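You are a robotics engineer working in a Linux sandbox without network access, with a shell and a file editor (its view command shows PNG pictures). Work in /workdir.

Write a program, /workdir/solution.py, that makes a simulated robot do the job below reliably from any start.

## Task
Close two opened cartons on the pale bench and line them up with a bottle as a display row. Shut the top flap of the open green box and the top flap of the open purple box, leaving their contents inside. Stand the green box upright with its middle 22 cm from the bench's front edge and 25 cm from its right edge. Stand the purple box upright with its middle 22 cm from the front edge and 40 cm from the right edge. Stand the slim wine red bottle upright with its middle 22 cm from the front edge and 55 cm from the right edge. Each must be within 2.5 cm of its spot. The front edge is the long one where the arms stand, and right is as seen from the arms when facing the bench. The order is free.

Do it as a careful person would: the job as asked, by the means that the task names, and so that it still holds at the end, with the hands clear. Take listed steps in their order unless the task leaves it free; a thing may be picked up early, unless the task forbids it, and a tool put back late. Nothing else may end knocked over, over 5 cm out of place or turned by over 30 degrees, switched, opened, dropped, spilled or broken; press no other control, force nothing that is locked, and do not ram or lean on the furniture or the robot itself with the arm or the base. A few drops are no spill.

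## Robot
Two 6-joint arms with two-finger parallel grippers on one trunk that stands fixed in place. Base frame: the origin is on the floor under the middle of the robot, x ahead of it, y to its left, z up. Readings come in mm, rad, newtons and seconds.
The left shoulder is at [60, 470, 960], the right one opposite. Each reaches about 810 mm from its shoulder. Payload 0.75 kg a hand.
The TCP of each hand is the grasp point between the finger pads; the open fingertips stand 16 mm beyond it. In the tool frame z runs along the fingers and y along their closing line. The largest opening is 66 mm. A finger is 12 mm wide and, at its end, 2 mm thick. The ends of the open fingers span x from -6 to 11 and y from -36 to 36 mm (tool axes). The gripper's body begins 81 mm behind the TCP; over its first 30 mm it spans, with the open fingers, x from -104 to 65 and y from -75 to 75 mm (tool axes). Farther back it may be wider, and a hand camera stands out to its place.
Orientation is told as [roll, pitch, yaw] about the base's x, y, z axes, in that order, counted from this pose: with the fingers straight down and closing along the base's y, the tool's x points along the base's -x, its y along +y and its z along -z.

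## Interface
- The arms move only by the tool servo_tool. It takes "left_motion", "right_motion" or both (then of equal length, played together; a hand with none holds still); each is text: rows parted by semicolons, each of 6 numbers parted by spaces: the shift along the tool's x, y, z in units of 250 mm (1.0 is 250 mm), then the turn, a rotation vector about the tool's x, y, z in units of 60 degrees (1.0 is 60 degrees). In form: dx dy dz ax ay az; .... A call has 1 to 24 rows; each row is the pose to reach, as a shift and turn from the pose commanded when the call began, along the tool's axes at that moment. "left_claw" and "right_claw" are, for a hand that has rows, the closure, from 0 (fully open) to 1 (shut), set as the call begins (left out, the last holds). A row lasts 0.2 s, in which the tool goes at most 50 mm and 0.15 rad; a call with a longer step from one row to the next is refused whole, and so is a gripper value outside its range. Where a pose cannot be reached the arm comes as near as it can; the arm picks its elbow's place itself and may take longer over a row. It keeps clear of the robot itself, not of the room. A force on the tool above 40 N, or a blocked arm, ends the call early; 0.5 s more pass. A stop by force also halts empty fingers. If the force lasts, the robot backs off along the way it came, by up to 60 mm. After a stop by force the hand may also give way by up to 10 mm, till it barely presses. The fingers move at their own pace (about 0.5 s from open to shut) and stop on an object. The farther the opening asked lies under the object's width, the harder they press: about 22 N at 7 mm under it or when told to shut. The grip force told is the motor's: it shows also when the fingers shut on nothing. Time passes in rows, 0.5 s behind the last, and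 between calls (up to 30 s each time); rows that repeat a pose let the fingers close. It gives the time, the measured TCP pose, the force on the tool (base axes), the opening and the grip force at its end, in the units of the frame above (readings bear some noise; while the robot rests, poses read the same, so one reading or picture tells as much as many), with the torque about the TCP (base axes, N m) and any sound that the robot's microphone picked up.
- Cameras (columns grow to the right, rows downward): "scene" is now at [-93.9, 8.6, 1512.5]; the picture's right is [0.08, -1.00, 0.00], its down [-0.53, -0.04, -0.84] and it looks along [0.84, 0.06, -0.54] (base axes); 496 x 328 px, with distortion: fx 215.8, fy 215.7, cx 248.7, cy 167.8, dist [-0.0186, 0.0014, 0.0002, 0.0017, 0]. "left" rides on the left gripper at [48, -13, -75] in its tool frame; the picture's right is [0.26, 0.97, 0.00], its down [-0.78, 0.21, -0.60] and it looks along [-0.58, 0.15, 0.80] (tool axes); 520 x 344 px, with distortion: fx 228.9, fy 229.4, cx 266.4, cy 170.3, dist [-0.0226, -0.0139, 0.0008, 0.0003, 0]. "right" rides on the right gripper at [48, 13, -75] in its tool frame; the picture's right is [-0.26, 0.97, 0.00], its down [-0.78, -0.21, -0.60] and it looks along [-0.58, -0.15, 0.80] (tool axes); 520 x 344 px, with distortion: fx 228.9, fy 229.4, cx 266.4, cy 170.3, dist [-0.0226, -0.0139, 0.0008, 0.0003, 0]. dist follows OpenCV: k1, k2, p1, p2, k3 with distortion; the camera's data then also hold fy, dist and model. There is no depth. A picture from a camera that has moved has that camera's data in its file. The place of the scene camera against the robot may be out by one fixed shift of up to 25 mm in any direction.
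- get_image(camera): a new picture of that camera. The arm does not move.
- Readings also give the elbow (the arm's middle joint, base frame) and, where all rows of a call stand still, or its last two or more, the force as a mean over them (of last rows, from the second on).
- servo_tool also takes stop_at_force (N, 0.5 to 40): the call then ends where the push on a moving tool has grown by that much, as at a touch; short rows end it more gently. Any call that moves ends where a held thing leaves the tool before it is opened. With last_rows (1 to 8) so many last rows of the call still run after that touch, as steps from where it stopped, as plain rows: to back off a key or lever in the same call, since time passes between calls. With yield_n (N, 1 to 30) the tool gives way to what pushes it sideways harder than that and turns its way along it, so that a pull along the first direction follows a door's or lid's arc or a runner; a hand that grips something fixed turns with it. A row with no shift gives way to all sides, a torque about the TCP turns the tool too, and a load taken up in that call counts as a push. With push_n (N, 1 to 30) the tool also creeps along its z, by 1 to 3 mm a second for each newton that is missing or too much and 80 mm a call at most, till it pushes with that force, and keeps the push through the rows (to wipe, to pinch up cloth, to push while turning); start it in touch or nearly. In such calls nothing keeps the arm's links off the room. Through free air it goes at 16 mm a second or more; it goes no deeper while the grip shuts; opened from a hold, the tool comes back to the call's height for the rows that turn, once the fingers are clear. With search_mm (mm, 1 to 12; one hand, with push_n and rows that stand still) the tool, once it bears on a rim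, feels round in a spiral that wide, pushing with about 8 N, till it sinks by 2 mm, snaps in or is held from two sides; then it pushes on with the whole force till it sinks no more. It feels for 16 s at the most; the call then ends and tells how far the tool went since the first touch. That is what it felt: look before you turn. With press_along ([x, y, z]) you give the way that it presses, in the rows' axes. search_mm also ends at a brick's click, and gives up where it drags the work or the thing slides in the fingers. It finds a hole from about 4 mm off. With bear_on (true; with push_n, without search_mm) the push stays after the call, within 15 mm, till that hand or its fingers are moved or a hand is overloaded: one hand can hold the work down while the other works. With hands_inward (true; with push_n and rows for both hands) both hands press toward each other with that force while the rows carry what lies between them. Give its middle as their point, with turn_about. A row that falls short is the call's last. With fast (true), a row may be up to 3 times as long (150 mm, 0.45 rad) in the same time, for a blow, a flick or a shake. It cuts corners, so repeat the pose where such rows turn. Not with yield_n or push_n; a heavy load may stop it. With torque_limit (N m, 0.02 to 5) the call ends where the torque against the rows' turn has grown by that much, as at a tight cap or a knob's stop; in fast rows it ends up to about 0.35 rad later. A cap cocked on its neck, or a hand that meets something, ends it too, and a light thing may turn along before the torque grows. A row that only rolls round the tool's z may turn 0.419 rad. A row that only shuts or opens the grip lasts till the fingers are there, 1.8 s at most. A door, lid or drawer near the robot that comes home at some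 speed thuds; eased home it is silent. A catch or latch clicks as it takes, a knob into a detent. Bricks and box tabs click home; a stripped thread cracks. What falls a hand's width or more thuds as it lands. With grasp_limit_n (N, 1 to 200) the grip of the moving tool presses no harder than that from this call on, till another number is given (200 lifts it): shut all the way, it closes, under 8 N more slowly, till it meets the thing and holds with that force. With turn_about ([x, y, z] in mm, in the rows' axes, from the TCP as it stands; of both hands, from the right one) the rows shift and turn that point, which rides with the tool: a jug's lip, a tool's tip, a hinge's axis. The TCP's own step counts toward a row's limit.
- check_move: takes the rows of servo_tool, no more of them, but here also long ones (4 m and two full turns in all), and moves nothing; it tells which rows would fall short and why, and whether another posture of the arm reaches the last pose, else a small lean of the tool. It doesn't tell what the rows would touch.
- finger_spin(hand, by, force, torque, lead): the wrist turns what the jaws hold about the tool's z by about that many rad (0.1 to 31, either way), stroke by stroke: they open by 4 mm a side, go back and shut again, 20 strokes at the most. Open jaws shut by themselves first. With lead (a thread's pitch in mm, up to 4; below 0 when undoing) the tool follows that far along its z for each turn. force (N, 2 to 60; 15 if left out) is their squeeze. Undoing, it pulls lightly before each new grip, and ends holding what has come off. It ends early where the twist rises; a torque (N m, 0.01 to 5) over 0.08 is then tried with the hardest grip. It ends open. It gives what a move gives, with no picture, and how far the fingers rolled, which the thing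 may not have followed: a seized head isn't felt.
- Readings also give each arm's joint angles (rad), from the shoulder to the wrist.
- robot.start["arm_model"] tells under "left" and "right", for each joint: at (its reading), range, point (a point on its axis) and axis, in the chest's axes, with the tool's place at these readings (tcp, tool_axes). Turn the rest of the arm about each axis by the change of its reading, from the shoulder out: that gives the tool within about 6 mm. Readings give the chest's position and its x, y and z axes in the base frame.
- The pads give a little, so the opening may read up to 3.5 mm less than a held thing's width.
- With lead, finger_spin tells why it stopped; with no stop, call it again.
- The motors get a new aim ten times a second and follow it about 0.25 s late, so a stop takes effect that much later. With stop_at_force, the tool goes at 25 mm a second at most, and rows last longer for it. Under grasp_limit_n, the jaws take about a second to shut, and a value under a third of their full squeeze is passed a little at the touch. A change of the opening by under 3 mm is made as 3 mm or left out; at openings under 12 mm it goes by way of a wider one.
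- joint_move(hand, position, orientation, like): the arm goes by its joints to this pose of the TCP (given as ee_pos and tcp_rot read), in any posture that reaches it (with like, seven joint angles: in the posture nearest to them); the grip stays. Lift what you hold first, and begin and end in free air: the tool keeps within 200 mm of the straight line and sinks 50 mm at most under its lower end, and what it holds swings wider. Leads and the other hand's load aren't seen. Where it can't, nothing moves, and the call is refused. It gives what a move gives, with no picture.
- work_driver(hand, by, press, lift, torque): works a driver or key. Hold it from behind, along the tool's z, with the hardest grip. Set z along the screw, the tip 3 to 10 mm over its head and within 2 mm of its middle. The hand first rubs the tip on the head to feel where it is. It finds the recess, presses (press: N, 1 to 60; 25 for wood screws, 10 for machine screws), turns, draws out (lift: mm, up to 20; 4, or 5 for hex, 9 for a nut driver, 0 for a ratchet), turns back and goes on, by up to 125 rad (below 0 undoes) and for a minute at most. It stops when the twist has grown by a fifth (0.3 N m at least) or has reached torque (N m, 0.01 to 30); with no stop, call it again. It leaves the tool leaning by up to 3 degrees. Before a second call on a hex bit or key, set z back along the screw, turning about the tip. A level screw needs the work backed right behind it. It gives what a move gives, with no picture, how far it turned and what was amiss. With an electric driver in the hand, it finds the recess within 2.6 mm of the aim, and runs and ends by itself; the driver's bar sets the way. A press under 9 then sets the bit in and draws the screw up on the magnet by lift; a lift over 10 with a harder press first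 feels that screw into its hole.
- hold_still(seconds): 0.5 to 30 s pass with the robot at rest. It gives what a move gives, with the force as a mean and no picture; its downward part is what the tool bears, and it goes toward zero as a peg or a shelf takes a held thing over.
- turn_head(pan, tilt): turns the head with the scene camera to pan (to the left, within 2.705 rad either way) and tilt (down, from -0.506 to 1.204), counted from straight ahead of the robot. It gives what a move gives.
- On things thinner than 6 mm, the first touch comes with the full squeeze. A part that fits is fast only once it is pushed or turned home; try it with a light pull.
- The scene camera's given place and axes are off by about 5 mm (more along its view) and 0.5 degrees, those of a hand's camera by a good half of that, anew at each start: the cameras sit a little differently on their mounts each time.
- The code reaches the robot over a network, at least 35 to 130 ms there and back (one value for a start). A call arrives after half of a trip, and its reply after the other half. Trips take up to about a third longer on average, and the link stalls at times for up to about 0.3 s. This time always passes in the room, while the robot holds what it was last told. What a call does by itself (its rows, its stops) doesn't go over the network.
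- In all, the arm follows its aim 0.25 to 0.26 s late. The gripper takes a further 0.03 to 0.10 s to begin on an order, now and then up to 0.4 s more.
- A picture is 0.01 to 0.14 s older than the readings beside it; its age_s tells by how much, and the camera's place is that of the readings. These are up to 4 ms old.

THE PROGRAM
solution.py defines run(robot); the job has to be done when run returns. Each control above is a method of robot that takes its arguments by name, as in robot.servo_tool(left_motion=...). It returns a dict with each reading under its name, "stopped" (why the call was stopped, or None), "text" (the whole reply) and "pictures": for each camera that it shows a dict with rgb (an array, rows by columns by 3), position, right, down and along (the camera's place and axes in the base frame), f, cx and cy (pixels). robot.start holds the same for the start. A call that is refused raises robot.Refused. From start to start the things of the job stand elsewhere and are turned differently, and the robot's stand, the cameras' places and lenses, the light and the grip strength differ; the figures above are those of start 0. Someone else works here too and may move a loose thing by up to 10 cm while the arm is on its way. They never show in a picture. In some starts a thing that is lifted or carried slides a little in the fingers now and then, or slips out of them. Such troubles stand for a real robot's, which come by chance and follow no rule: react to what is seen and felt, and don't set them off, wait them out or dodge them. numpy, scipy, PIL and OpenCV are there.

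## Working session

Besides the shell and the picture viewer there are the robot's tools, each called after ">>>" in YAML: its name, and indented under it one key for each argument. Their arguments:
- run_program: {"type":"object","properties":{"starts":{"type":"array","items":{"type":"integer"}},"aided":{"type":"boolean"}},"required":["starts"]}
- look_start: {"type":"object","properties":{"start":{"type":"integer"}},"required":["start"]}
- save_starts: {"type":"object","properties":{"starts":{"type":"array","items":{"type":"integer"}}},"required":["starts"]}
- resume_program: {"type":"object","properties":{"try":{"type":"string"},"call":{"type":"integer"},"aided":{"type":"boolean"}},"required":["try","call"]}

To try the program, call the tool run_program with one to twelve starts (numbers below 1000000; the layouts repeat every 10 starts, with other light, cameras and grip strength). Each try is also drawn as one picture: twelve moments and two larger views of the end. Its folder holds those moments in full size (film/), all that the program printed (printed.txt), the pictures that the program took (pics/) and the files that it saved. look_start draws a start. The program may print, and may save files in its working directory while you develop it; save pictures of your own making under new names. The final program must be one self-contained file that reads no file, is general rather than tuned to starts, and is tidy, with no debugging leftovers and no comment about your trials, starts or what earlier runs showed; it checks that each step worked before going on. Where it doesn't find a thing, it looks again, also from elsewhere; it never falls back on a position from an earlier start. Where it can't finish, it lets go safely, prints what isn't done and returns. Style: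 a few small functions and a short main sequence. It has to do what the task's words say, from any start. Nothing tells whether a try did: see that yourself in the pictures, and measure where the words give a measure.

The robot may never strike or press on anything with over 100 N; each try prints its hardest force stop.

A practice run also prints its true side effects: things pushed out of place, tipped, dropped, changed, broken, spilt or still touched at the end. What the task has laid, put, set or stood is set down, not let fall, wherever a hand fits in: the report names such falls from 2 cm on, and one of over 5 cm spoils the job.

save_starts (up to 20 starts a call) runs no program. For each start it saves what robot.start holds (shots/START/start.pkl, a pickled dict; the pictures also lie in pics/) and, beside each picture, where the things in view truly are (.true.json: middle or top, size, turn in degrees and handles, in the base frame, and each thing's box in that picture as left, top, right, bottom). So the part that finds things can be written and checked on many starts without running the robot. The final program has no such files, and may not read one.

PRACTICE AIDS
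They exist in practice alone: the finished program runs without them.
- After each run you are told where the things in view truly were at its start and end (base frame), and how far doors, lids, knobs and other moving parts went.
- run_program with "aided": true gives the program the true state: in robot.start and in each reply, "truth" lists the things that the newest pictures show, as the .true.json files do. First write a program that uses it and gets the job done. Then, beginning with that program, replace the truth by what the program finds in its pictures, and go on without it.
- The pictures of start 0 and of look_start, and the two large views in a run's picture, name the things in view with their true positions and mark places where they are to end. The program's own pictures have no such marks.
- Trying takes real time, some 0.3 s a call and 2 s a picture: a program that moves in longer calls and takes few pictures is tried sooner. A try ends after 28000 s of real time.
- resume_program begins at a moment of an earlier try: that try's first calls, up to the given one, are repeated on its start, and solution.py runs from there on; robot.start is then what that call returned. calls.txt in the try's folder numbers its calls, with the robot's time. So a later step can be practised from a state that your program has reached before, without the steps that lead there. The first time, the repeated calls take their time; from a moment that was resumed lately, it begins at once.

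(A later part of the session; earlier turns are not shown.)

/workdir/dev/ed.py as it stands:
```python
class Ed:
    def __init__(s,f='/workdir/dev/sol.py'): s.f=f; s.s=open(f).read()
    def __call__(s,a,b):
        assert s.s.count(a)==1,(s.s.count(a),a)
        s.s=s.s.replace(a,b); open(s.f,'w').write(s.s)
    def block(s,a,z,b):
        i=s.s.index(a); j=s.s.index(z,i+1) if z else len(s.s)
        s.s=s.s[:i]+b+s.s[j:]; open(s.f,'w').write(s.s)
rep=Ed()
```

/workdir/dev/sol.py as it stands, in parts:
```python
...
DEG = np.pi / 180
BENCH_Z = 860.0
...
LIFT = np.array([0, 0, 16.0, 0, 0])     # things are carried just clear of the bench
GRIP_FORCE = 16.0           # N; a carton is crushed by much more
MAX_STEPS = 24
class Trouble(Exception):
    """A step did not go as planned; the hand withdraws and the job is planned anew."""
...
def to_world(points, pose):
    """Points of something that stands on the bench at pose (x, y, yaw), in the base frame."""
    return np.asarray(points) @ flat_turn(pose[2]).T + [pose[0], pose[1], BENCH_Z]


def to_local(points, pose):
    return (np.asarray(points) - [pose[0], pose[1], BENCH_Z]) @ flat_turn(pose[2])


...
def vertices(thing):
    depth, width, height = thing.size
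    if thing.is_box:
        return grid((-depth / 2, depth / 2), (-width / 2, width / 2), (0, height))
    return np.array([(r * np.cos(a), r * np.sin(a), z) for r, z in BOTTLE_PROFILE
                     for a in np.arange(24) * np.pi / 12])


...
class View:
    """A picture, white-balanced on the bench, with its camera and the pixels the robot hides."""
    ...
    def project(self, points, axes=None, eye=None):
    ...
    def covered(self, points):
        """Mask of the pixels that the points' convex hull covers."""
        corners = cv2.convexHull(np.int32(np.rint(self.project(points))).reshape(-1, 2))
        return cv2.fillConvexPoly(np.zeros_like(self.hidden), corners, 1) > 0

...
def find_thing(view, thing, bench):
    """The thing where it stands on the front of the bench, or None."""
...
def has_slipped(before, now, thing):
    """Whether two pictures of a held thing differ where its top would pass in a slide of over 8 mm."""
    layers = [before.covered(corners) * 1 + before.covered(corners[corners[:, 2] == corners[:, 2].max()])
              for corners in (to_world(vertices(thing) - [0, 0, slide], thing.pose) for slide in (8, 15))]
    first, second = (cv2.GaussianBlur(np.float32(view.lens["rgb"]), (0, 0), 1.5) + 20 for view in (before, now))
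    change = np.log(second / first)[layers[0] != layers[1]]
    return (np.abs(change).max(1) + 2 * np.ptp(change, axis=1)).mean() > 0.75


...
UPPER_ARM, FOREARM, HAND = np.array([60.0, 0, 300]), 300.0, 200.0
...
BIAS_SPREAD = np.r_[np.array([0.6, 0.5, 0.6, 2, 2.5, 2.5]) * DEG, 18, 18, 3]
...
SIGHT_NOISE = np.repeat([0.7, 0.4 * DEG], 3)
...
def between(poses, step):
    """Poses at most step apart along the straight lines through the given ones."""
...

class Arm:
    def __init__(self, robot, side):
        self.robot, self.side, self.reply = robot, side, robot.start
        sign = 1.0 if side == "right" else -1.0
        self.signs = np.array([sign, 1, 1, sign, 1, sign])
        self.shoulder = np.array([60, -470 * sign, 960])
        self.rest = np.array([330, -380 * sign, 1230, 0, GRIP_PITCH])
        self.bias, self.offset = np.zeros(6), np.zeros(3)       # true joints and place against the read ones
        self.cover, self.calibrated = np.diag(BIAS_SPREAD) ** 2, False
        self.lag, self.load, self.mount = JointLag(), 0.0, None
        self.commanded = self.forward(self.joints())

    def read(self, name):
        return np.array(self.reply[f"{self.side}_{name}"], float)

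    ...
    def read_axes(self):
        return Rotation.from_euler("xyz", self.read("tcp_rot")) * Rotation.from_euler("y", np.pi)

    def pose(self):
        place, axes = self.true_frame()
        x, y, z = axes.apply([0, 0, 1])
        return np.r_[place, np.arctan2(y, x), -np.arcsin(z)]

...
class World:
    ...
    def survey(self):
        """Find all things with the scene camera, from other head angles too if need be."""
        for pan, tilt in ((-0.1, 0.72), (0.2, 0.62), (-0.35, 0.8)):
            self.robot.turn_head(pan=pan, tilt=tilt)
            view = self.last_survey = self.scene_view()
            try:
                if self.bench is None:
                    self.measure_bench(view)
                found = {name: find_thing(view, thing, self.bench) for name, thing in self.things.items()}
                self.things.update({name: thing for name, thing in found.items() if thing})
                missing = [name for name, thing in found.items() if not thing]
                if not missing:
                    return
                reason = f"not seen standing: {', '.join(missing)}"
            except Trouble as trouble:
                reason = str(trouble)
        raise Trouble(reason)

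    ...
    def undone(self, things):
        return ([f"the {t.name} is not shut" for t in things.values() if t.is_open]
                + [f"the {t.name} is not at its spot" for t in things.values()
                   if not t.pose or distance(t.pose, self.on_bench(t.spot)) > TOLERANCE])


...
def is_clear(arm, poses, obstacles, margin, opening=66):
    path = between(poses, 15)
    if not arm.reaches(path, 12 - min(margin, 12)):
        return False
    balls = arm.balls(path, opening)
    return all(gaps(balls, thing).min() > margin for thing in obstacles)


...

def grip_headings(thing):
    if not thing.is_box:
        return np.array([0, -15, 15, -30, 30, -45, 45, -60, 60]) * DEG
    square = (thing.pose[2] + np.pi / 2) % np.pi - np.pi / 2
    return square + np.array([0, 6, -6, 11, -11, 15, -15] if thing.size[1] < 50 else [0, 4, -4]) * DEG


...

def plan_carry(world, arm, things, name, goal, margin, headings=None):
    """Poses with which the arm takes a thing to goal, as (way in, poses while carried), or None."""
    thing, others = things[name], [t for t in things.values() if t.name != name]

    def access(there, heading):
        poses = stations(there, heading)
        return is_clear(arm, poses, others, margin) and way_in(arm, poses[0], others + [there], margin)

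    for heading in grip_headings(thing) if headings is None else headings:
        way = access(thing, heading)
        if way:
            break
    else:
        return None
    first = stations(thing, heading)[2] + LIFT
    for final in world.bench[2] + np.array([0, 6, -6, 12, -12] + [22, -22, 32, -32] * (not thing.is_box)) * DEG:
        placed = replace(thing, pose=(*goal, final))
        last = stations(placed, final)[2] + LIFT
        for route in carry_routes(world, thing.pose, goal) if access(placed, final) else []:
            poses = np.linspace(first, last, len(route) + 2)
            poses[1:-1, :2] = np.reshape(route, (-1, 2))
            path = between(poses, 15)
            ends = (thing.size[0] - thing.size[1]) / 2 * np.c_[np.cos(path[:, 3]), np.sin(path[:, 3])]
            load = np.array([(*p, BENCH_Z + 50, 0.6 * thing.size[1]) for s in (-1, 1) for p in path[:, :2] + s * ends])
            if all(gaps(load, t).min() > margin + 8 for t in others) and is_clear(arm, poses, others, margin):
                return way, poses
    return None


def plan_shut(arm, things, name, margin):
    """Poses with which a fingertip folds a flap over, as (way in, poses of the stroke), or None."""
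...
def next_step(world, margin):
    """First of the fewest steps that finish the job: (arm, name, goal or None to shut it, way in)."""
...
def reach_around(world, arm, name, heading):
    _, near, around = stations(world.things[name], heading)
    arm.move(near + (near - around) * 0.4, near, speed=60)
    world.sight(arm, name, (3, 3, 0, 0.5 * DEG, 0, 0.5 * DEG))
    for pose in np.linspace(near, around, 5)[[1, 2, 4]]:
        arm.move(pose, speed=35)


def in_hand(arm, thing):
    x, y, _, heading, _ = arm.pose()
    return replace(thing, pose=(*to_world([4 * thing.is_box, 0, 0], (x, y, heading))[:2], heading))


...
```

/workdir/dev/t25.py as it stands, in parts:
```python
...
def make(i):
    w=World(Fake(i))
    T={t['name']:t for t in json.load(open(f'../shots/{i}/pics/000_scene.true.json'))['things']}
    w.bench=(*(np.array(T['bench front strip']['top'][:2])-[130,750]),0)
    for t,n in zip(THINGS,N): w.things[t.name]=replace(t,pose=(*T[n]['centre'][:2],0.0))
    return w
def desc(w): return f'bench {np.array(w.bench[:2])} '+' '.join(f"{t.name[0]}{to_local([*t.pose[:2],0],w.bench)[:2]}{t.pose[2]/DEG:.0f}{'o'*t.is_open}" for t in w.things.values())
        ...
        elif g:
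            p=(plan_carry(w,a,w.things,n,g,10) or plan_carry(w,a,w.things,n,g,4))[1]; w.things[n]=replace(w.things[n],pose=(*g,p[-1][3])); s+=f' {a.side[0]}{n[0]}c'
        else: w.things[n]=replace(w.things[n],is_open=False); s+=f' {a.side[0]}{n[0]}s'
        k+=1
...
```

>>> run_program:
  starts: [40,41,43,45,46,48]
  aided: true

```text
start 40: the program ran to its end; ended at 472 s after 294 calls; force stops 0; side effects: none; picture: runs/013_start40/film.png
truly, at the start (base frame, mm): locked wine red rinse bottle middle [424.0, 243.0, 987.0], turned 157.0 degrees; bench front strip top [470.0, 350.0, 860.0], turned -90.0 degrees; sage green hair oil box flap middle [531.0, 104.0, 1034.0], turned to 120.0 degrees (shut 0.0, open 160.0); plum shampoo box flap middle [511.0, -39.0, 1099.0], turned to 120.0 degrees (shut 0.0, open 160.0); plum shampoo box middle [511.0, -80.0, 966.0], turned 0.0 degrees; sage green hair oil box middle [531.0, 70.0, 936.0], turned 0.0 degrees
truly, at the end (base frame, mm): locked wine red rinse bottle middle [563.0, 153.0, 988.0], turned 150.0 degrees; bench front strip top [470.0, 350.0, 860.0], turned -90.0 degrees; sage green hair oil box flap middle [561.0, -154.0, 1012.0], turned to -0.0 degrees (shut 0.0, open 160.0); plum shampoo box flap middle [559.0, -2.0, 1073.0], turned to -0.0 degrees (shut 0.0, open 160.0); plum shampoo box middle [559.0, 0.0, 966.0], turned 1.0 degrees; sage green hair oil box middle [561.0, -152.0, 936.0], turned -5.0 degrees
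truly, parts that move: sage green hair oil box flap turns from 0 (shut) to 160 (open) degrees: 120 at the start, -0 to 120 on the way, -0 at the end; plum shampoo box flap turns from 0 (shut) to 160 (open) degrees: 120 at the start, -0 to 120 on the way, -0 at the end; check scale tare button slides from 0 (shut) to 2 (open) mm: -0 at the start, -0 to -0 on the way, -0 at the end; hair mask flip lid turns from 0 (shut) to 150 (open) degrees: -0 at the start, -0 to -0 on the way, -0 at the end; slate blue tester bottle pump slides from 0 (shut) to 8 (open) mm: -0 at the start, -0 to -0 on the way, -0 at the end; copper brown shampoo bottle pump slides from 0 (shut) to 8 (open) mm: -0 at the start, -0 to -0 on the way, -0 at the end

start 41: the program ran to its end; ended at 390 s after 235 calls; force stops 0; side effects: none; picture: runs/013_start41/film.png
truly, at the start (base frame, mm): locked wine red rinse bottle middle [456.0, 185.0, 987.0], turned -165.0 degrees; bench front strip top [420.0, 300.0, 860.0], turned -90.0 degrees; sage green hair oil box flap middle [357.0, 54.0, 1034.0], turned to 120.0 degrees (shut 0.0, open 160.0); plum shampoo box flap middle [337.0, -89.0, 1099.0], turned to 120.0 degrees (shut 0.0, open 160.0); plum shampoo box middle [337.0, -130.0, 966.0], turned 0.0 degrees; sage green hair oil box middle [357.0, 20.0, 936.0], turned 0.0 degrees; repair shampoo flask middle [337.0, -130.0, 964.0], turned 0.0 degrees
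truly, at the end (base frame, mm): locked wine red rinse bottle middle [507.0, 100.0, 987.0], turned -161.0 degrees; bench front strip top [420.0, 300.0, 860.0], turned -90.0 degrees; sage green hair oil box flap middle [509.0, -207.0, 1012.0], turned to -0.0 degrees (shut 0.0, open 160.0); plum shampoo box flap middle [511.0, -54.0, 1073.0], turned to -0.0 degrees (shut 0.0, open 160.0); plum shampoo box middle [511.0, -52.0, 966.0], turned 1.0 degrees; sage green hair oil box middle [509.0, -206.0, 936.0], turned -6.0 degrees
truly, parts that move: sage green hair oil box flap turns from 0 (shut) to 160 (open) degrees: 120 at the start, -0 to 120.1 on the way, -0 at the end; plum shampoo box flap turns from 0 (shut) to 160 (open) degrees: 120 at the start, -0 to 120 on the way, -0 at the end; hair mask flip lid turns from 0 (shut) to 150 (open) degrees: -0 at the start, -0 to -0 on the way, -0 at the end; check scale tare button slides from 0 (shut) to 2 (open) mm: -0 at the start, -0 to -0 on the way, -0 at the end; conditioner flip lid turns from 0 (shut) to 150 (open) degrees: -0 at the start, -0 to -0 on the way, -0 at the end; copper brown shampoo bottle pump slides from 0 (shut) to 8 (open) mm: -0 at the start, -0 to -0 on the way, -0 at the end

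start 43: the program ran to its end; ended at 441 s after 283 calls; force stops 0; side effects: none; picture: runs/013_start43/film.png
truly, at the start (base frame, mm): locked wine red rinse bottle middle [533.0, 186.0, 987.0], turned 96.0 degrees; bench front strip top [470.0, 300.0, 860.0], turned -90.0 degrees; sage green hair oil box flap middle [423.0, 54.0, 1034.0], turned to 120.0 degrees (shut 0.0, open 160.0); plum shampoo box flap middle [403.0, -89.0, 1099.0], turned to 120.0 degrees (shut 0.0, open 160.0); plum shampoo box middle [403.0, -130.0, 966.0], turned 0.0 degrees; sage green hair oil box middle [423.0, 20.0, 936.0], turned 0.0 degrees; repair shampoo flask middle [403.0, -130.0, 964.0], turned 0.0 degrees
truly, at the end (base frame, mm): locked wine red rinse bottle middle [569.0, 98.0, 987.0], turned 96.0 degrees; bench front strip top [470.0, 300.0, 860.0], turned -90.0 degrees; sage green hair oil box flap middle [561.0, -203.0, 1012.0], turned to -0.0 degrees (shut 0.0, open 160.0); plum shampoo box flap middle [562.0, -52.0, 1073.0], turned to -0.0 degrees (shut 0.0, open 160.0); plum shampoo box middle [562.0, -50.0, 966.0], turned 0.0 degrees; sage green hair oil box middle [561.0, -201.0, 936.0], turned 0.0 degrees
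truly, parts that move: sage green hair oil box flap turns from 0 (shut) to 160 (open) degrees: 120 at the start, -0 to 120 on the way, -0 at the end; plum shampoo box flap turns from 0 (shut) to 160 (open) degrees: 120 at the start, -0 to 120 on the way, -0 at the end; check scale tare button slides from 0 (shut) to 2 (open) mm: -0 at the start, -0 to -0 on the way, -0 at the end; hair mask flip lid turns from 0 (shut) to 150 (open) degrees: -0 at the start, -0 to -0 on the way, -0 at the end; conditioner flip lid turns from 0 (shut) to 150 (open) degrees: -0 at the start, -0 to -0 on the way, -0 at the end; conditioner flip lid turns from 0 (shut) to 150 (open) degrees: -0 at the start, -0 to -0 on the way, -0 at the end; conditioner flip lid turns from 0 (shut) to 150 (open) degrees: -0 at the start, -0 to -0 on the way, -0 at the end; conditioner flip lid turns from 0 (shut) to 150 (open) degrees: -0 at the start, -0 to -0 on the way, -0 at the end

start 45: the program ran to its end; ended at 387 s after 267 calls; force stops 0; side effects: none; picture: runs/013_start45/film.png
truly, at the start (base frame, mm): locked wine red rinse bottle middle [423.0, 196.0, 987.0], turned 120.0 degrees; bench front strip top [420.0, 300.0, 860.0], turned -90.0 degrees; sage green hair oil box flap middle [457.0, 54.0, 1034.0], turned to 120.0 degrees (shut 0.0, open 160.0); plum shampoo box flap middle [437.0, -89.0, 1099.0], turned to 120.0 degrees (shut 0.0, open 160.0); plum shampoo box middle [437.0, -130.0, 966.0], turned 0.0 degrees; sage green hair oil box middle [457.0, 20.0, 936.0], turned 0.0 degrees; repair shampoo flask middle [437.0, -130.0, 964.0], turned 0.0 degrees
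truly, at the end (base frame, mm): locked wine red rinse bottle middle [516.0, 99.0, 987.0], turned 120.0 degrees; bench front strip top [420.0, 300.0, 860.0], turned -90.0 degrees; sage green hair oil box flap middle [509.0, -200.0, 1012.0], turned to -0.0 degrees (shut 0.0, open 160.0); plum shampoo box flap middle [509.0, -49.0, 1073.0], turned to -0.0 degrees (shut 0.0, open 160.0); plum shampoo box middle [509.0, -47.0, 966.0], turned 0.0 degrees; sage green hair oil box middle [509.0, -198.0, 936.0], turned -2.0 degrees
truly, parts that move: sage green hair oil box flap turns from 0 (shut) to 160 (open) degrees: 120 at the start, -0 to 120.2 on the way, -0 at the end; plum shampoo box flap turns from 0 (shut) to 160 (open) degrees: 120 at the start, -0 to 120.1 on the way, -0 at the end; check scale tare button slides from 0 (shut) to 2 (open) mm: -0 at the start, -0 to -0 on the way, -0 at the end; conditioner flip lid turns from 0 (shut) to 150 (open) degrees: -0 at the start, -0 to -0 on the way, -0 at the end; hair mask flip lid turns from 0 (shut) to 150 (open) degrees: -0 at the start, -0 to -0 on the way, -0 at the end; conditioner flip lid turns from 0 (shut) to 150 (open) degrees: -0 at the start, -0 to -0 on the way, -0 at the end; conditioner flip lid turns from 0 (shut) to 150 (open) degrees: -0 at the start, -0 to -0 on the way, -0 at the end; copper brown shampoo bottle pump slides from 0 (shut) to 8 (open) mm: -0 at the start, -0 to -0 on the way, -0 at the end

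start 46: the program ran to its end; ended at 387 s after 234 calls; force stops 0; side effects: none; picture: runs/013_start46/film.png
truly, at the start (base frame, mm): locked wine red rinse bottle middle [376.0, 180.0, 987.0], turned 141.0 degrees; bench front strip top [370.0, 300.0, 860.0], turned -90.0 degrees; sage green hair oil box flap middle [389.0, 54.0, 1034.0], turned to 120.0 degrees (shut 0.0, open 160.0); plum shampoo box flap middle [369.0, -89.0, 1099.0], turned to 120.0 degrees (shut 0.0, open 160.0); plum shampoo box middle [369.0, -130.0, 966.0], turned 0.0 degrees; sage green hair oil box middle [389.0, 20.0, 936.0], turned 0.0 degrees; repair shampoo flask middle [369.0, -130.0, 964.0], turned 0.0 degrees; return slip card middle [575.0, 580.0, 860.0], turned -86.0 degrees
truly, at the end (base frame, mm): locked wine red rinse bottle middle [467.0, 98.0, 987.0], turned 165.0 degrees; bench front strip top [370.0, 300.0, 860.0], turned -90.0 degrees; sage green hair oil box flap middle [461.0, -203.0, 1012.0], turned to -0.0 degrees (shut 0.0, open 160.0); plum shampoo box flap middle [459.0, -52.0, 1073.0], turned to -0.0 degrees (shut 0.0, open 160.0); plum shampoo box middle [459.0, -50.0, 966.0], turned 0.0 degrees; sage green hair oil box middle [461.0, -201.0, 936.0], turned 1.0 degrees
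truly, parts that move: sage green hair oil box flap turns from 0 (shut) to 160 (open) degrees: 120 at the start, -0 to 120.2 on the way, -0 at the end; plum shampoo box flap turns from 0 (shut) to 160 (open) degrees: 120 at the start, -0 to 120 on the way, -0 at the end; hair mask flip lid turns from 0 (shut) to 150 (open) degrees: -0 at the start, -0 to -0 on the way, -0 at the end; check scale tare button slides from 0 (shut) to 2 (open) mm: -0 at the start, -0 to -0 on the way, -0 at the end; conditioner flip lid turns from 0 (shut) to 150 (open) degrees: -0 at the start, -0 to -0 on the way, -0 at the end; slate blue tester bottle pump slides from 0 (shut) to 8 (open) mm: -0 at the start, -0 to -0 on the way, -0 at the end; copper brown shampoo bottle pump slides from 0 (shut) to 8 (open) mm: -0 at the start, -0 to -0 on the way, -0 at the end

start 48: the program ran to its end; ended at 435 s after 267 calls; force stops 0; side effects: none; picture: runs/013_start48/film.png
truly, at the start (base frame, mm): locked wine red rinse bottle middle [510.0, 242.0, 987.0], turned -106.0 degrees; bench front strip top [420.0, 350.0, 860.0], turned -90.0 degrees; sage green hair oil box flap middle [461.0, 104.0, 1034.0], turned to 120.0 degrees (shut 0.0, open 160.0); plum shampoo box flap middle [441.0, -39.0, 1099.0], turned to 120.0 degrees (shut 0.0, open 160.0); plum shampoo box middle [441.0, -80.0, 966.0], turned 0.0 degrees; sage green hair oil box middle [461.0, 70.0, 936.0], turned 0.0 degrees; check scale tare button middle [604.0, 355.0, 879.0], slid to -0.0 (shut 0.0, open 2.0)
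truly, at the end (base frame, mm): locked wine red rinse bottle middle [505.0, 146.0, 987.0], turned -106.0 degrees; bench front strip top [420.0, 350.0, 860.0], turned -90.0 degrees; sage green hair oil box flap middle [508.0, -158.0, 1012.0], turned to -0.0 degrees (shut 0.0, open 160.0); plum shampoo box flap middle [511.0, 0.0, 1073.0], turned to -0.0 degrees (shut 0.0, open 160.0); plum shampoo box middle [511.0, 2.0, 966.0], turned 0.0 degrees; sage green hair oil box middle [508.0, -156.0, 936.0], turned -3.0 degrees
truly, parts that move: sage green hair oil box flap turns from 0 (shut) to 160 (open) degrees: 120 at the start, -0 to 120.1 on the way, -0 at the end; plum shampoo box flap turns from 0 (shut) to 160 (open) degrees: 120 at the start, -0 to 120 on the way, -0 at the end; check scale tare button slides from 0 (shut) to 2 (open) mm: -0 at the start, -0 to -0 on the way, -0 at the end; hair mask flip lid turns from 0 (shut) to 150 (open) degrees: -0 at the start, -0 to -0 on the way, -0 at the end; slate blue tester bottle pump slides from 0 (shut) to 8 (open) mm: -0 at the start, -0 to -0 on the way, -0 at the end; copper brown shampoo bottle pump slides from 0 (shut) to 8 (open) mm: -0 at the start, -0 to -0 on the way, -0 at the end; conditioner flip lid turns from 0 (shut) to 150 (open) degrees: -0 at the start, -0 to -0 on the way, -0 at the end
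```

```bash
cd /workdir/dev && export OMP_NUM_THREADS=1 && python3 summ.py ../runs/013* | cut -c1-200; for d in ../runs/013*; do grep -c 'MOVING' $d/printed.txt; done | xargs
```

```text
../runs/013_start40 lgc rps rpc lbc lbc lgs lgc lgc rgc lbc maxerr [ 3.  4. 10.  1.  1.] F 32 miss [ 3.  3.  4. 15.] {'g': 0.72, 'p': 0.93, 'b': 0.58} z 24.0 OK
      [6] Not real: MOVING green box 46 38 2
      [32] Trying again: the green box has been moved
      [83] Not real: MOVING bottle 60 326 -7
      [111] Trying again: the bottle has been moved
      [163] Not real: MOVING green box 27 187 -10
      [189] Trying again: the green box has been moved
../runs/013_start41 lgs lgs rps rpc rpc rgc lbc lbc maxerr [3. 3. 6. 0. 1.] F 31 miss [ 3.  7. 14. 30.] {'g': 0.78, 'p': 0.92, 'b': 0.72} z 20.0 OK
      [6] Not real: MOVING green box 77 71 0
      [34] Trying again: the green box has been moved
      [73] Not real: MOVING purple box 22 54 -11
      [99] Trying again: the purple box has been moved
      [176] Not real: MOVING bottle 48 180 6
      [202] Trying again: the bottle has been moved
../runs/013_start43 lgs rps lgs rpc rpc rgc rpc rpc lbc maxerr [ 5.  3. 20.  1.  2.] F 26 miss [ 4.  8. 12. 16.] {'g': 0.73, 'p': 0.9, 'b': 0.81} z 26.0 OK
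      [6] Not real: MOVING green box 81 6 18
      [23] slide g [ -9.   0. -25.] tilt 3 z 0
      [24] The green box has slid in the fingers; gripping it anew.
      [32] slide g [  1.   0. -14.] tilt 0 z 2
      [43] Trying again: the green box has been moved
      [83] Not real: MOVING purple box 69 18 11
      [111] Trying again: the purple box has been moved
      [182] Not real: MOVING purple box 37 256 12
      [209] Trying again: the right hand does not see the purple box where it stood
../runs/013_start45 rps rps rgc rgs rgs rpc rgc rgc lbc maxerr [3. 4. 9. 1. 1.] F 27 miss [ 2.  3. 19. 21.] {'p': 0.9, 'g': 0.76, 'b': 0.7} z 22.0 OK
      [6] Not real: MOVING purple box 46 310 17
      [34] Trying again: the purple box has been moved
      [78] slide g [ 0.  0. -6.] tilt 1 z 8
      [100] Not real: MOVING green box 99 154 6
      [127] Trying again: the green box has been moved
      [178] Not real: MOVING green box 40 294 2
      [204] Trying again: the green box has been moved
../runs/013_start46 lgs rps rpc rgc lgs rgc lbc lbc maxerr [6. 4. 7. 1. 1.] F 28 miss [ 3.  3.  6. 13.] {'g': 0.63, 'p': 0.89, 'b': 0.65} z 22.0 OK
      [6] Not real: MOVING green box 44 65 -2
      [32] Trying again: the green box has been moved
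      [83] Not real: MOVING green box 27 255 15
      [111] Trying again: the green box has been moved
      [171] Not real: MOVING bottle 79 26 25
      [201] Trying again: the bottle has been moved
../runs/013_start48 lgs lgs rps lbc lbc rpc rgc rgc rpc maxerr [4. 4. 8. 1. 1.] F 32 miss [4. 4. 6. 7.] {'g': 0.66, 'p': 0.9, 'b': 0.65} z 23.0 OK
      [6] Not real: MOVING green box 52 284 -19
      [34] Trying again: the green box has been moved
      [73] Not real: MOVING bottle 53 207 0
      [99] Trying again: the bottle has been moved
      [164] Not real: MOVING green box 24 141 -9
      [190] Trying again: the green box has been moved
3 3 3 3 3 3
```

```bash
cd /workdir/dev && export OMP_NUM_THREADS=1 && cat > t29.py <<'EOF'
from t25 import *
import collections
C=collections.Counter(); bad=0
for seed in range(int(sys.argv[1]),int(sys.argv[2])):
    rng=np.random.default_rng(seed); w=make(seed%10); v=View(w.robot.start['pictures']['scene'])
    an=rng.uniform(0,2*np.pi); sh=rng.uniform(0,1)**.5*34*np.array([np.cos(an),np.sin(an),0]); v.eye=v.eye+sh
    w.bench=tuple(w.bench+sh+[0,0,rng.normal()*.5*DEG])
    for n,t in w.things.items(): w.things[n]=replace(t,pose=tuple(t.pose+sh+rng.normal(size=3)*[2,2,1.5*DEG]+[2,2,0]))
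    k=0; s=''; occ=0
    while w.undone(w.things) and k<16:
        st=next_step(w,12)
        if not st: st=next_step(w,5); s+=' (5)'
        if not st: print(seed,'NONE',sh,desc(w),s,flush=True); bad+=1; break
        a,n,g,way=st; k+=1
        if not a.calibrated:
            a.calibrated=True; a.offset=sh+rng.normal(size=3)*[4,4,2]; a.bias=rng.normal(size=6)*BIAS_SPREAD[:6]
            for o in w.arms:
                if not o.calibrated: o.offset=a.offset*[1,1,0]
        a.offset=a.offset+rng.normal(size=3)*[2,2,1]
        if g:
            p=plan_carry(w,a,w.things,n,g,10) or plan_carry(w,a,w.things,n,g,4)
            if not p: s+=' X'; continue
            w.things[n]=replace(w.things[n],pose=tuple(np.r_[g,p[1][-1][3]]+rng.normal(size=3)*[3,3,2*DEG])); s+=f' {a.side[0]}{n[0]}'+str(to_local([*g,0],w.bench)[:2].round().astype(int))
        elif plan_shut(a,w.things,n,10) or plan_shut(a,w.things,n,4): w.things[n]=replace(w.things[n],is_open=False); s+=f' {a.side[0]}{n[0]}s'
        else: s+=' X'
        T=sorted(w.things.values(),key=lambda t:t.pose[0]); M=[v.covered(to_world(vertices(t),t.pose)) for t in T]
        occ=max(occ,(M[1]&M[0]).sum()/M[1].sum(),(M[2]&(M[0]|M[1])).sum()/M[2].sum())
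    if k>=16: print(seed,'LOOP',desc(w),s); bad+=1
    C[s+f' occ {occ:.1f}']+=1
for s,c in C.most_common(): print(c,s)
print('bad',bad)
EOF
(timeout 560 python3 t29.py 0 200 > /tmp/a.txt & timeout 560 python3 t29.py 200 400 > /tmp/b.txt; wait); cat /tmp/a.txt /tmp/b.txt | cut -c1-220
```

```text
106  lgs rps lb[220 550] rp[220 100] rg[220 250] rp[220 400] occ 0.0
24  rps rp[220 100] rg[220 250] rgs rp[220 400] lb[220 550] occ 0.0
23  rps rg[220 100] rgs rp[220 400] rg[220 250] lb[220 550] occ 0.0
18  lgs rps rp[220 100] rg[220 250] rp[220 400] lb[220 550] occ 0.0
4  rps lg[ 90 480] lgs rg[220 100] rp[220 400] rg[220 250] lb[220 550] occ 0.0
3  rps lgs lb[220 550] rp[220 100] rg[220 250] rp[220 400] occ 0.0
3  lg[ 90 480] lgs lb[220 550] rp[220 100] rg[220 250] rps rp[220 400] occ 0.0
3  lg[ 90 480] lgs rp[220 100] rg[220 250] rps rp[220 400] lb[220 550] occ 0.0
3  rps lg[ 90 480] lgs lb[220 550] rg[220 100] rp[220 400] rg[220 250] occ 0.0
2  lgs rps lg[100 760] rp[220 400] lb[220 550] lg[ 90 280] rg[220 250] occ 0.0
2  rp[220 100] rg[220 250] rgs rps rp[220 400] lb[220 550] occ 0.0
1  lgs rps rp[220 100] lg[ 90 280] rg[220 250] rp[220 400] lb[220 550] occ 0.0
1  lgs rps lb[220 550] lg[220 720] rp[220 400] lg[ 90 480] lg[220 720] lg[ 90 480] rg[220 250] occ 0.0
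1  rp[220 100] rps lg[ 90 480] lgs rg[220 250] rp[220 400] lb[220 550] occ 0.0
1  lgs rps lb[220 550] lg[220 720] rp[220 400] lg[ 90 480] rg[220 250] occ 0.0
1  lgs rps lb[220 550] rg[220 100] rp[220 400] rg[220 250] occ 0.0
1  (5) lg[ 90 480] lgs rps lb[220 550] rg[220 100] rp[220 400] rg[220 250] occ 0.0
1  (5) lgs rps rp[220 100] rg[220 250] rp[220 400] lb[220 550] occ 0.0
1  rps rg[220 100] rp[220 400] rgs rg[220 250] lb[220 550] occ 0.0
1  lgs rps rg[220 100] rp[220 400] rg[220 250] lb[220 550] occ 0.0
bad 0
99  lgs rps lb[220 550] rp[220 100] rg[220 250] rp[220 400] occ 0.0
28  rps rg[220 100] rgs rp[220 400] rg[220 250] lb[220 550] occ 0.0
23  rps rp[220 100] rg[220 250] rgs rp[220 400] lb[220 550] occ 0.0
14  lgs rps rp[220 100] rg[220 250] rp[220 400] lb[220 550] occ 0.0
8  rps lg[ 90 480] lgs rg[220 100] rp[220 400] rg[220 250] lb[220 550] occ 0.0
2  lg[ 90 480] lgs lb[220 550] rp[220 100] rg[220 250] rps rp[220 400] occ 0.0
2  lgs rps lb[220 550] rg[220 100] rp[220 400] rg[220 250] occ 0.0
2  lg[ 90 480] lgs rp[220 100] rg[220 250] rps rp[220 400] lb[220 550] occ 0.0
2  rps lgs rp[220 100] rg[220 250] rp[220 400] lb[220 550] occ 0.0
2  lgs rps rp[220 100] lg[ 90 280] rg[220 250] rp[220 400] lb[220 550] occ 0.0
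2  lg[ 90 480] lgs rps lb[220 550] rg[220 100] rp[220 400] rg[220 250] occ 0.0
1  rps lg[ 90 480] lgs lb[220 550] rg[220 100] rp[220 400] rg[220 250] occ 0.0
1  lgs rps rp[220 100] lg[ 90 480] rg[220 250] rp[220 400] lb[220 550] occ 0.0
1  lgs rps lg[100 760] rp[220 400] lb[220 550] lg[ 90 280] rg[220 250] occ 0.0
1  (5) lg[ 90 480] lgs rps lb[220 720] lg[100 760] rp[220 400] lb[220 550] lg[ 90 480] rg[220 250] occ 0.0
1  rps lg[ 90 480] rp[220 100] rg[220 250] rgs rp[220 400] lb[220 550] occ 0.0
1  lgs rps lb[220 550] lg[220 720] lp[220 400] lg[ 90 480] rg[220 250] occ 0.0
1  rps lgs lb[220 550] rp[220 100] rg[220 250] rp[220 400] occ 0.0
1  (5) lg[ 90 480] lgs lb[220 550] rp[220 100] rg[220 250] rps rp[220 400] occ 0.0
1  lgs rps lb[220 550] lg[220 720] rp[220 400] lg[ 90 480] rg[220 250] occ 0.0
1  rp[220 100] rg[220 250] rgs rps rp[220 400] lb[220 550] occ 0.0
1  lgs rps rg[220 100] rp[220 400] rg[220 250] lb[220 550] occ 0.0
1  lgs rps lb[220 550] rp[220 100] lg[ 90 480] rg[220 250] rp[220 400] occ 0.1
1  lgs rps lg[100 760] rp[220 400] lb[220 550] lg[ 90 480] rg[220 250] occ 0.1
1  rp[220 100] rps lg[ 90 480] lgs rg[220 250] rp[220 400] lb[220 550] occ 0.0
1  lgs rps lb[220 550] lg[220 720] lp[220 400] lg[ 90 480] rg[220 250] occ 0.1
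1  lgs rps lb[220 550] rp[220 100] lg[ 90 480] lg[220 720] rp[220 400] lg[ 90 480] rg[220 250] occ 0.1
bad 0
```

```bash
cd /workdir/dev && awk 'length>112{print FILENAME":"NR": "length": "$0}' sol.py; python3 -m pyflakes sol.py 2>&1 | head; sed -n '/^# -* doing/,$p' sol.py
```

```text
sol.py:165: 118:         slope, ceiling = np.linalg.norm(change, axis=2), np.where(change[:, 1:-1].sum(2) * paler_side < 0, 0.07, 0.25)
sol.py:255: 122:             inner, outer = (view.project((to_world(points + side * outward, thing.pose) - pivot - shifts) @ turns + pivot)
sol.py:374: 113:         return np.c_[np.ones(6), direction, np.full(6, reach), reach * direction, np.full(6, load * (reach + 1))]
sol.py:434: 118:         gain = self.cover @ jacobian.T @ np.linalg.inv(jacobian @ self.cover @ jacobian.T + np.diag(SIGHT_NOISE) ** 2)
sol.py:443: 116:         return self.shoulder + upper.apply(UPPER_ARM) + fore.apply([0, 0, FOREARM]) + tool.apply([0, 0, HAND]), tool
sol.py:598: 120:             view.axes, view.eye = read_axes.T @ view.axes, (view.eye - arm.read("ee_pos")) @ read_axes + [0, 0, BENCH_Z]
sol.py:739: 119:             load = np.array([(*p, BENCH_Z + 50, 0.6 * thing.size[1]) for s in (-1, 1) for p in path[:, :2] + s * ends])
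sol.py:797: 119:             plan = plan_carry(world, arm, things, name, goal, margin) if goal else plan_shut(arm, things, name, margin)
sol.py:876: 118:     plan = plan_carry(world, arm, world.things, name, goal, 10) or plan_carry(world, arm, world.things, name, goal, 4)
python3.13: No module named pyflakes
# ------------------------------------------------------------------ doing

def press_down(arm, pose):
    """Lower the hand slowly toward pose and on, till what is under it stops it."""
    arm.move(pose + [0, 0, 4, 0, 0], speed=15, free=False)
    for beyond in (6, 13, 20, 26):
        if arm.read("ft_force")[2] > 12:
            return
        height = arm.pose()[2]
        path = np.linspace(pose - [0, 0, beyond - 6, 0, 0], pose - [0, 0, beyond, 0, 0], 3)
        arm.follow(arm.inverse(path)[0], free=False)
        if height - 1.5 < arm.pose()[2] < pose[2] + 6 and beyond > 6:
            return


def shut(world, arm, name):
    look = arm.pose()
    plan = plan_shut(arm, world.things, name, 10) or plan_shut(arm, world.things, name, 4)
    if not plan:
        raise Trouble(f"no room to shut the {name}")
    stroke = plan[1]
    arm.move(stroke[0], speed=80, claw=1)
    arm.move(stroke[1], speed=60)
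    world.check_unmoved()
    for pose in stroke[2:]:
        arm.move(pose, speed=35)
    press_down(arm, stroke[-1] - [0, 0, 18, 0, 0])
    arm.move(stroke[-1] + [0, 0, 18, 0, 0], speed=50)
    arm.move(look, speed=80)
    arm.set_claw(0)
    if world.inspect(arm, name).is_open:
        raise Trouble(f"the flap of the {name} is still up")


def reach_around(world, arm, name, heading):
    _, near, around = stations(world.things[name], heading)
    arm.move(near + (near - around) * 0.4, near, speed=60)
    world.sight(arm, name, (3, 3, 0, 0.5 * DEG, 0, 0.5 * DEG))
    for pose in np.linspace(near, around, 5)[[1, 2, 4]]:
        arm.move(pose, speed=35)


def in_hand(arm, thing):
    x, y, _, heading, _ = arm.pose()
    return replace(thing, pose=(*to_world([4 * thing.is_box, 0, 0], (x, y, heading))[:2], heading))


def pick_up(world, arm, name, pose):
    """Grip the thing between the fingers and lift it to pose. Gives a test of whether it has slipped."""
    arm.set_claw(1)
    thing = in_hand(arm, world.things[name])
    if not thing.size[1] - 14 < arm.read("opening") < thing.size[1] + 6:
        raise Trouble(f"the {name} is not in the fingers")
    arm.load = thing.weight
    gripped = world.hand_view(arm)
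    arm.move(pose, speed=30)
    return lambda: has_slipped(gripped, world.hand_view(arm), thing)


def set_down(arm, pose):
    """Lower the held thing till the bench bears it, relax the arm and let go."""
    press_down(arm, pose)
    arm.load = 0.0
    arm.set_claw(1)
    arm.set_claw(0)


def carry(world, arm, name, goal):
    plan = plan_carry(world, arm, world.things, name, goal, 10) or plan_carry(world, arm, world.things, name, goal, 4)
    if not plan:
        raise Trouble(f"no room to move the {name}")
    path = between(plan[1], 55)
    reach_around(world, arm, name, path[0][3])
    try:
        slipped = pick_up(world, arm, name, path[0])
        world.check_unmoved(held=name)
        for last, pose in zip([path[0], *path], path):
            arm.move(pose, speed=60)
            if slipped():
                print(f"The {name} has slid in the fingers; gripping it anew.")
                over_foot = pose + 0.12 * (last - pose)     # a foot that touches the bench trails behind
                set_down(arm, over_foot - LIFT)
                arm.move(over_foot - LIFT, speed=30, free=False)
                slipped = pick_up(world, arm, name, over_foot)
        set_down(arm, path[-1] - LIFT)
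    finally:
        world.things[name] = in_hand(arm, world.things[name])
    look, near, _ = stations(world.things[name], arm.pose()[3])
    arm.move(np.r_[near[:2], arm.pose()[2:]], speed=40)
    arm.move(look, speed=80)


def withdraw(world, arm, name):
    """Set down what the hand holds, back away from the things and return to rest."""
    if arm.load and arm.read("opening") > 20:
        set_down(arm, np.r_[arm.pose()[:2], BENCH_Z + world.things[name].grip, arm.pose()[3:]])
    arm.load = 0.0
    here = arm.pose()
    back = np.r_[-np.cos(here[3]), -np.sin(here[3]), 0, 0, 0]
    if here[4] > 24 * DEG:
        here = here + [0, 0, 30, 0, 0]
        arm.move(here, speed=40)
    elif arm.read("opening") < 60:
        arm.set_claw(0)
    for margin, length in itertools.product((12, 0), (0, 50, 90, 130)):
        way = way_in(arm, here + back * length, world.things.values(), margin)
        if way:
            break
    else:
        length, way = 90, [np.r_[(here + back * 90)[:2], 1210, here[3:]], here + back * 90]
    if length:
        arm.move(way[-1], speed=40)
    arm.move(*way[-2::-1], arm.rest, claw=0)


def do_step(world, arm, name, goal, way):
    """Move a thing to goal, or shut it if there is none, and clear the hand away whatever happens."""
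    try:
        arm.move(*way, claw=0)
        world.check_unmoved()
        thing = world.inspect(arm, name)
        if goal:
            carry(world, arm, name, goal)
        elif thing.is_open:
            shut(world, arm, name)
    except Trouble as trouble:
        print(f"Trying again: {trouble}")
    for _ in range(3):
        with suppress(Trouble):
            return withdraw(world, arm, name)
    arm.set_claw(0)
    raise Trouble(f"the {arm.side} arm has let go but cannot withdraw")


def run(robot):
    world = World(robot)
    try:
        for arm in world.arms:
            arm.unfold()
        world.survey()
        for _ in range(MAX_STEPS):
            if not world.undone(world.things):
                break
            step = next_step(world, 12) or next_step(world, 5)
            if not step:
                raise Trouble("no safe way to go on")
            do_step(world, *step)
            world.survey()
    except (Trouble, robot.Refused) as trouble:
        print(f"Stopped: {trouble}")
    print("; ".join(world.undone(world.things)) or "Both boxes are shut and the row stands.")
```

```bash
cd /workdir/dev && export OMP_NUM_THREADS=1 && python3 - <<'EOF'
from ed import rep
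rep('''        slope, ceiling = np.linalg.norm(change, axis=2), np.where(change[:, 1:-1].sum(2) * paler_side < 0, 0.07, 0.25)
''','''        slope = np.linalg.norm(change, axis=2)
        ceiling = np.where(change[:, 1:-1].sum(2) * paler_side < 0, 0.07, 0.25)
''')
rep('''            inner, outer = (view.project((to_world(points + side * outward, thing.pose) - pivot - shifts) @ turns + pivot)
                            for side in (-width, width))
''','''            rims = (to_world(points + side * outward, thing.pose) for side in (-width, width))
            inner, outer = (view.project((rim - pivot - shifts) @ turns + pivot) for rim in rims)
''')
rep('''        return np.c_[np.ones(6), direction, np.full(6, reach), reach * direction, np.full(6, load * (reach + 1))]
''','''        return np.array([(1, way, reach, reach * way, load * (reach + 1)) for way in direction])
''')
rep('''        gain = self.cover @ jacobian.T @ np.linalg.inv(jacobian @ self.cover @ jacobian.T + np.diag(SIGHT_NOISE) ** 2)
''','''        spread = jacobian @ self.cover @ jacobian.T + np.diag(SIGHT_NOISE) ** 2
        gain = self.cover @ jacobian.T @ np.linalg.inv(spread)
''')
rep('''        return self.shoulder + upper.apply(UPPER_ARM) + fore.apply([0, 0, FOREARM]) + tool.apply([0, 0, HAND]), tool
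''','''        wrist = self.shoulder + upper.apply(UPPER_ARM) + fore.apply([0, 0, FOREARM])
        return wrist + tool.apply([0, 0, HAND]), tool
''')
rep('''            view.axes, view.eye = read_axes.T @ view.axes, (view.eye - arm.read("ee_pos")) @ read_axes + [0, 0, BENCH_Z]
''','''            view.axes = read_axes.T @ view.axes
            view.eye = (view.eye - arm.read("ee_pos")) @ read_axes + [0, 0, BENCH_Z]
''')
rep('''            path = between(poses, 15)
            ends = (thing.size[0] - thing.size[1]) / 2 * np.c_[np.cos(path[:, 3]), np.sin(path[:, 3])]
            load = np.array([(*p, BENCH_Z + 50, 0.6 * thing.size[1]) for s in (-1, 1) for p in path[:, :2] + s * ends])
''','''            load = swept_balls(thing, poses)
''')
rep('''def plan_carry(world, arm, things, name, goal, margin, headings=None):''','''def swept_balls(thing, poses):
    """Balls that cover the footprint of a thing that is carried through the poses."""
    (depth, width, _), path = thing.size, between(poses, 15)
    ends = (depth - width) / 2 * np.c_[np.cos(path[:, 3]), np.sin(path[:, 3])]
    return np.array([(*p, BENCH_Z + 50, 0.6 * width) for side in (-1, 1) for p in path[:, :2] + side * ends])


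def plan_carry(world, arm, things, name, goal, margin):''')
rep("grip_headings(thing) if headings is None else headings:","grip_headings(thing):")
rep('''            plan = plan_carry(world, arm, things, name, goal, margin) if goal else plan_shut(arm, things, name, margin)
''','''            plan = (plan_carry(world, arm, things, name, goal, margin) if goal
                    else plan_shut(arm, things, name, margin))
''')
rep('''def press_down(arm, pose):''','''def planned_poses(planner, *arguments):
    """The poses that a planner gives, with a smaller margin if room is short."""
    plan = planner(*arguments, margin=10) or planner(*arguments, margin=4)
    if not plan:
        raise Trouble("no room for the hand")
    return plan[1]


def press_down(arm, pose):''')
rep('''    look = arm.pose()
    plan = plan_shut(arm, world.things, name, 10) or plan_shut(arm, world.things, name, 4)
    if not plan:
        raise Trouble(f"no room to shut the {name}")
    stroke = plan[1]
''','''    """Fold a flap over with the shut fingers, press it home and see that it stays down."""
    look, stroke = arm.pose(), planned_poses(plan_shut, arm, world.things, name)
''')
rep('''    plan = plan_carry(world, arm, world.things, name, goal, 10) or plan_carry(world, arm, world.things, name, goal, 4)
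    if not plan:
        raise Trouble(f"no room to move the {name}")
    path = between(plan[1], 55)
''','''    """Take a thing to goal in short moves, watching after each that it is still well held."""
    path = between(planned_poses(plan_carry, world, arm, world.things, name, goal), 55)
''')
rep('''def reach_around(world, arm, name, heading):
''','''def reach_around(world, arm, name, heading):
    """Bring the open fingers round a thing, sighting it once more from close by."""
''')
rep('''def in_hand(arm, thing):
''','''def in_hand(arm, thing):
    """The thing as it stands between the fingers."""
''')
rep('''                found = {name: find_thing(view, thing, self.bench) for name, thing in self.things.items()}
                self.things.update({name: thing for name, thing in found.items() if thing})
                missing = [name for name, thing in found.items() if not thing]
''','''                self.things = {name: find_thing(view, thing, self.bench) or replace(thing, pose=None)
                               for name, thing in self.things.items()}
                missing = [name for name, thing in self.things.items() if not thing.pose]
''')
rep('''class Arm:
''','''class Arm:
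    """One arm: its kinematics, how its readings are off, and its moves."""

''')
rep("# N; a carton is crushed by much more","# N; gentle on thin card")
EOF
awk 'length>112{print FILENAME":"NR": "length}' sol.py; wc -l sol.py; python3 t8.py plan 0 1 2>&1 | cut -c1-250; python3 - <<'EOF'
import ast,re
s=open('/workdir/dev/sol.py').read(); t=ast.parse(s)
names=[n.name for n in ast.walk(t) if isinstance(n,(ast.FunctionDef,ast.ClassDef))]+re.findall(r'^([A-Z_]+) =',s,re.M)
print('unused',[n for n in names if len(re.findall(r'\b'+n+r'\b',s))<2])
EOF
cp sol.py ../solution.py
```

```text
975 sol.py
0 bench [14.1  7.2] -0.3 dz -2.5 | [2. 0.] -0.2 | [1.7 0.2] -0.1 | [0.4 0.5] 0.0 2.9
     l:g->[ 90. 480.] h-0,-0 r2; l:shut g; r:p->[220. 100.] h-0,-0 r2; r:g->[220. 250.] h11,-0 r2; r:shut p; r:p->[220. 400.] h-0,6 r4; l:b->[220. 550.] h0,-0 r2; 4.9
1 bench [13.5 -6.4] -1.2 dz 4.1 | [0.5 1.7] -1.8 | [1.7 0. ] -1.5 | [3.  4.2] 0.0 2.9
     l:shut g; r:shut p; l:b->[220. 550.] h0,-23 r2; r:p->[220. 100.] h-1,-1 r2; r:g->[220. 250.] h-2,-1 r2; r:p->[220. 400.] h-1,-1 r4; 4.0
unused ['run']
```

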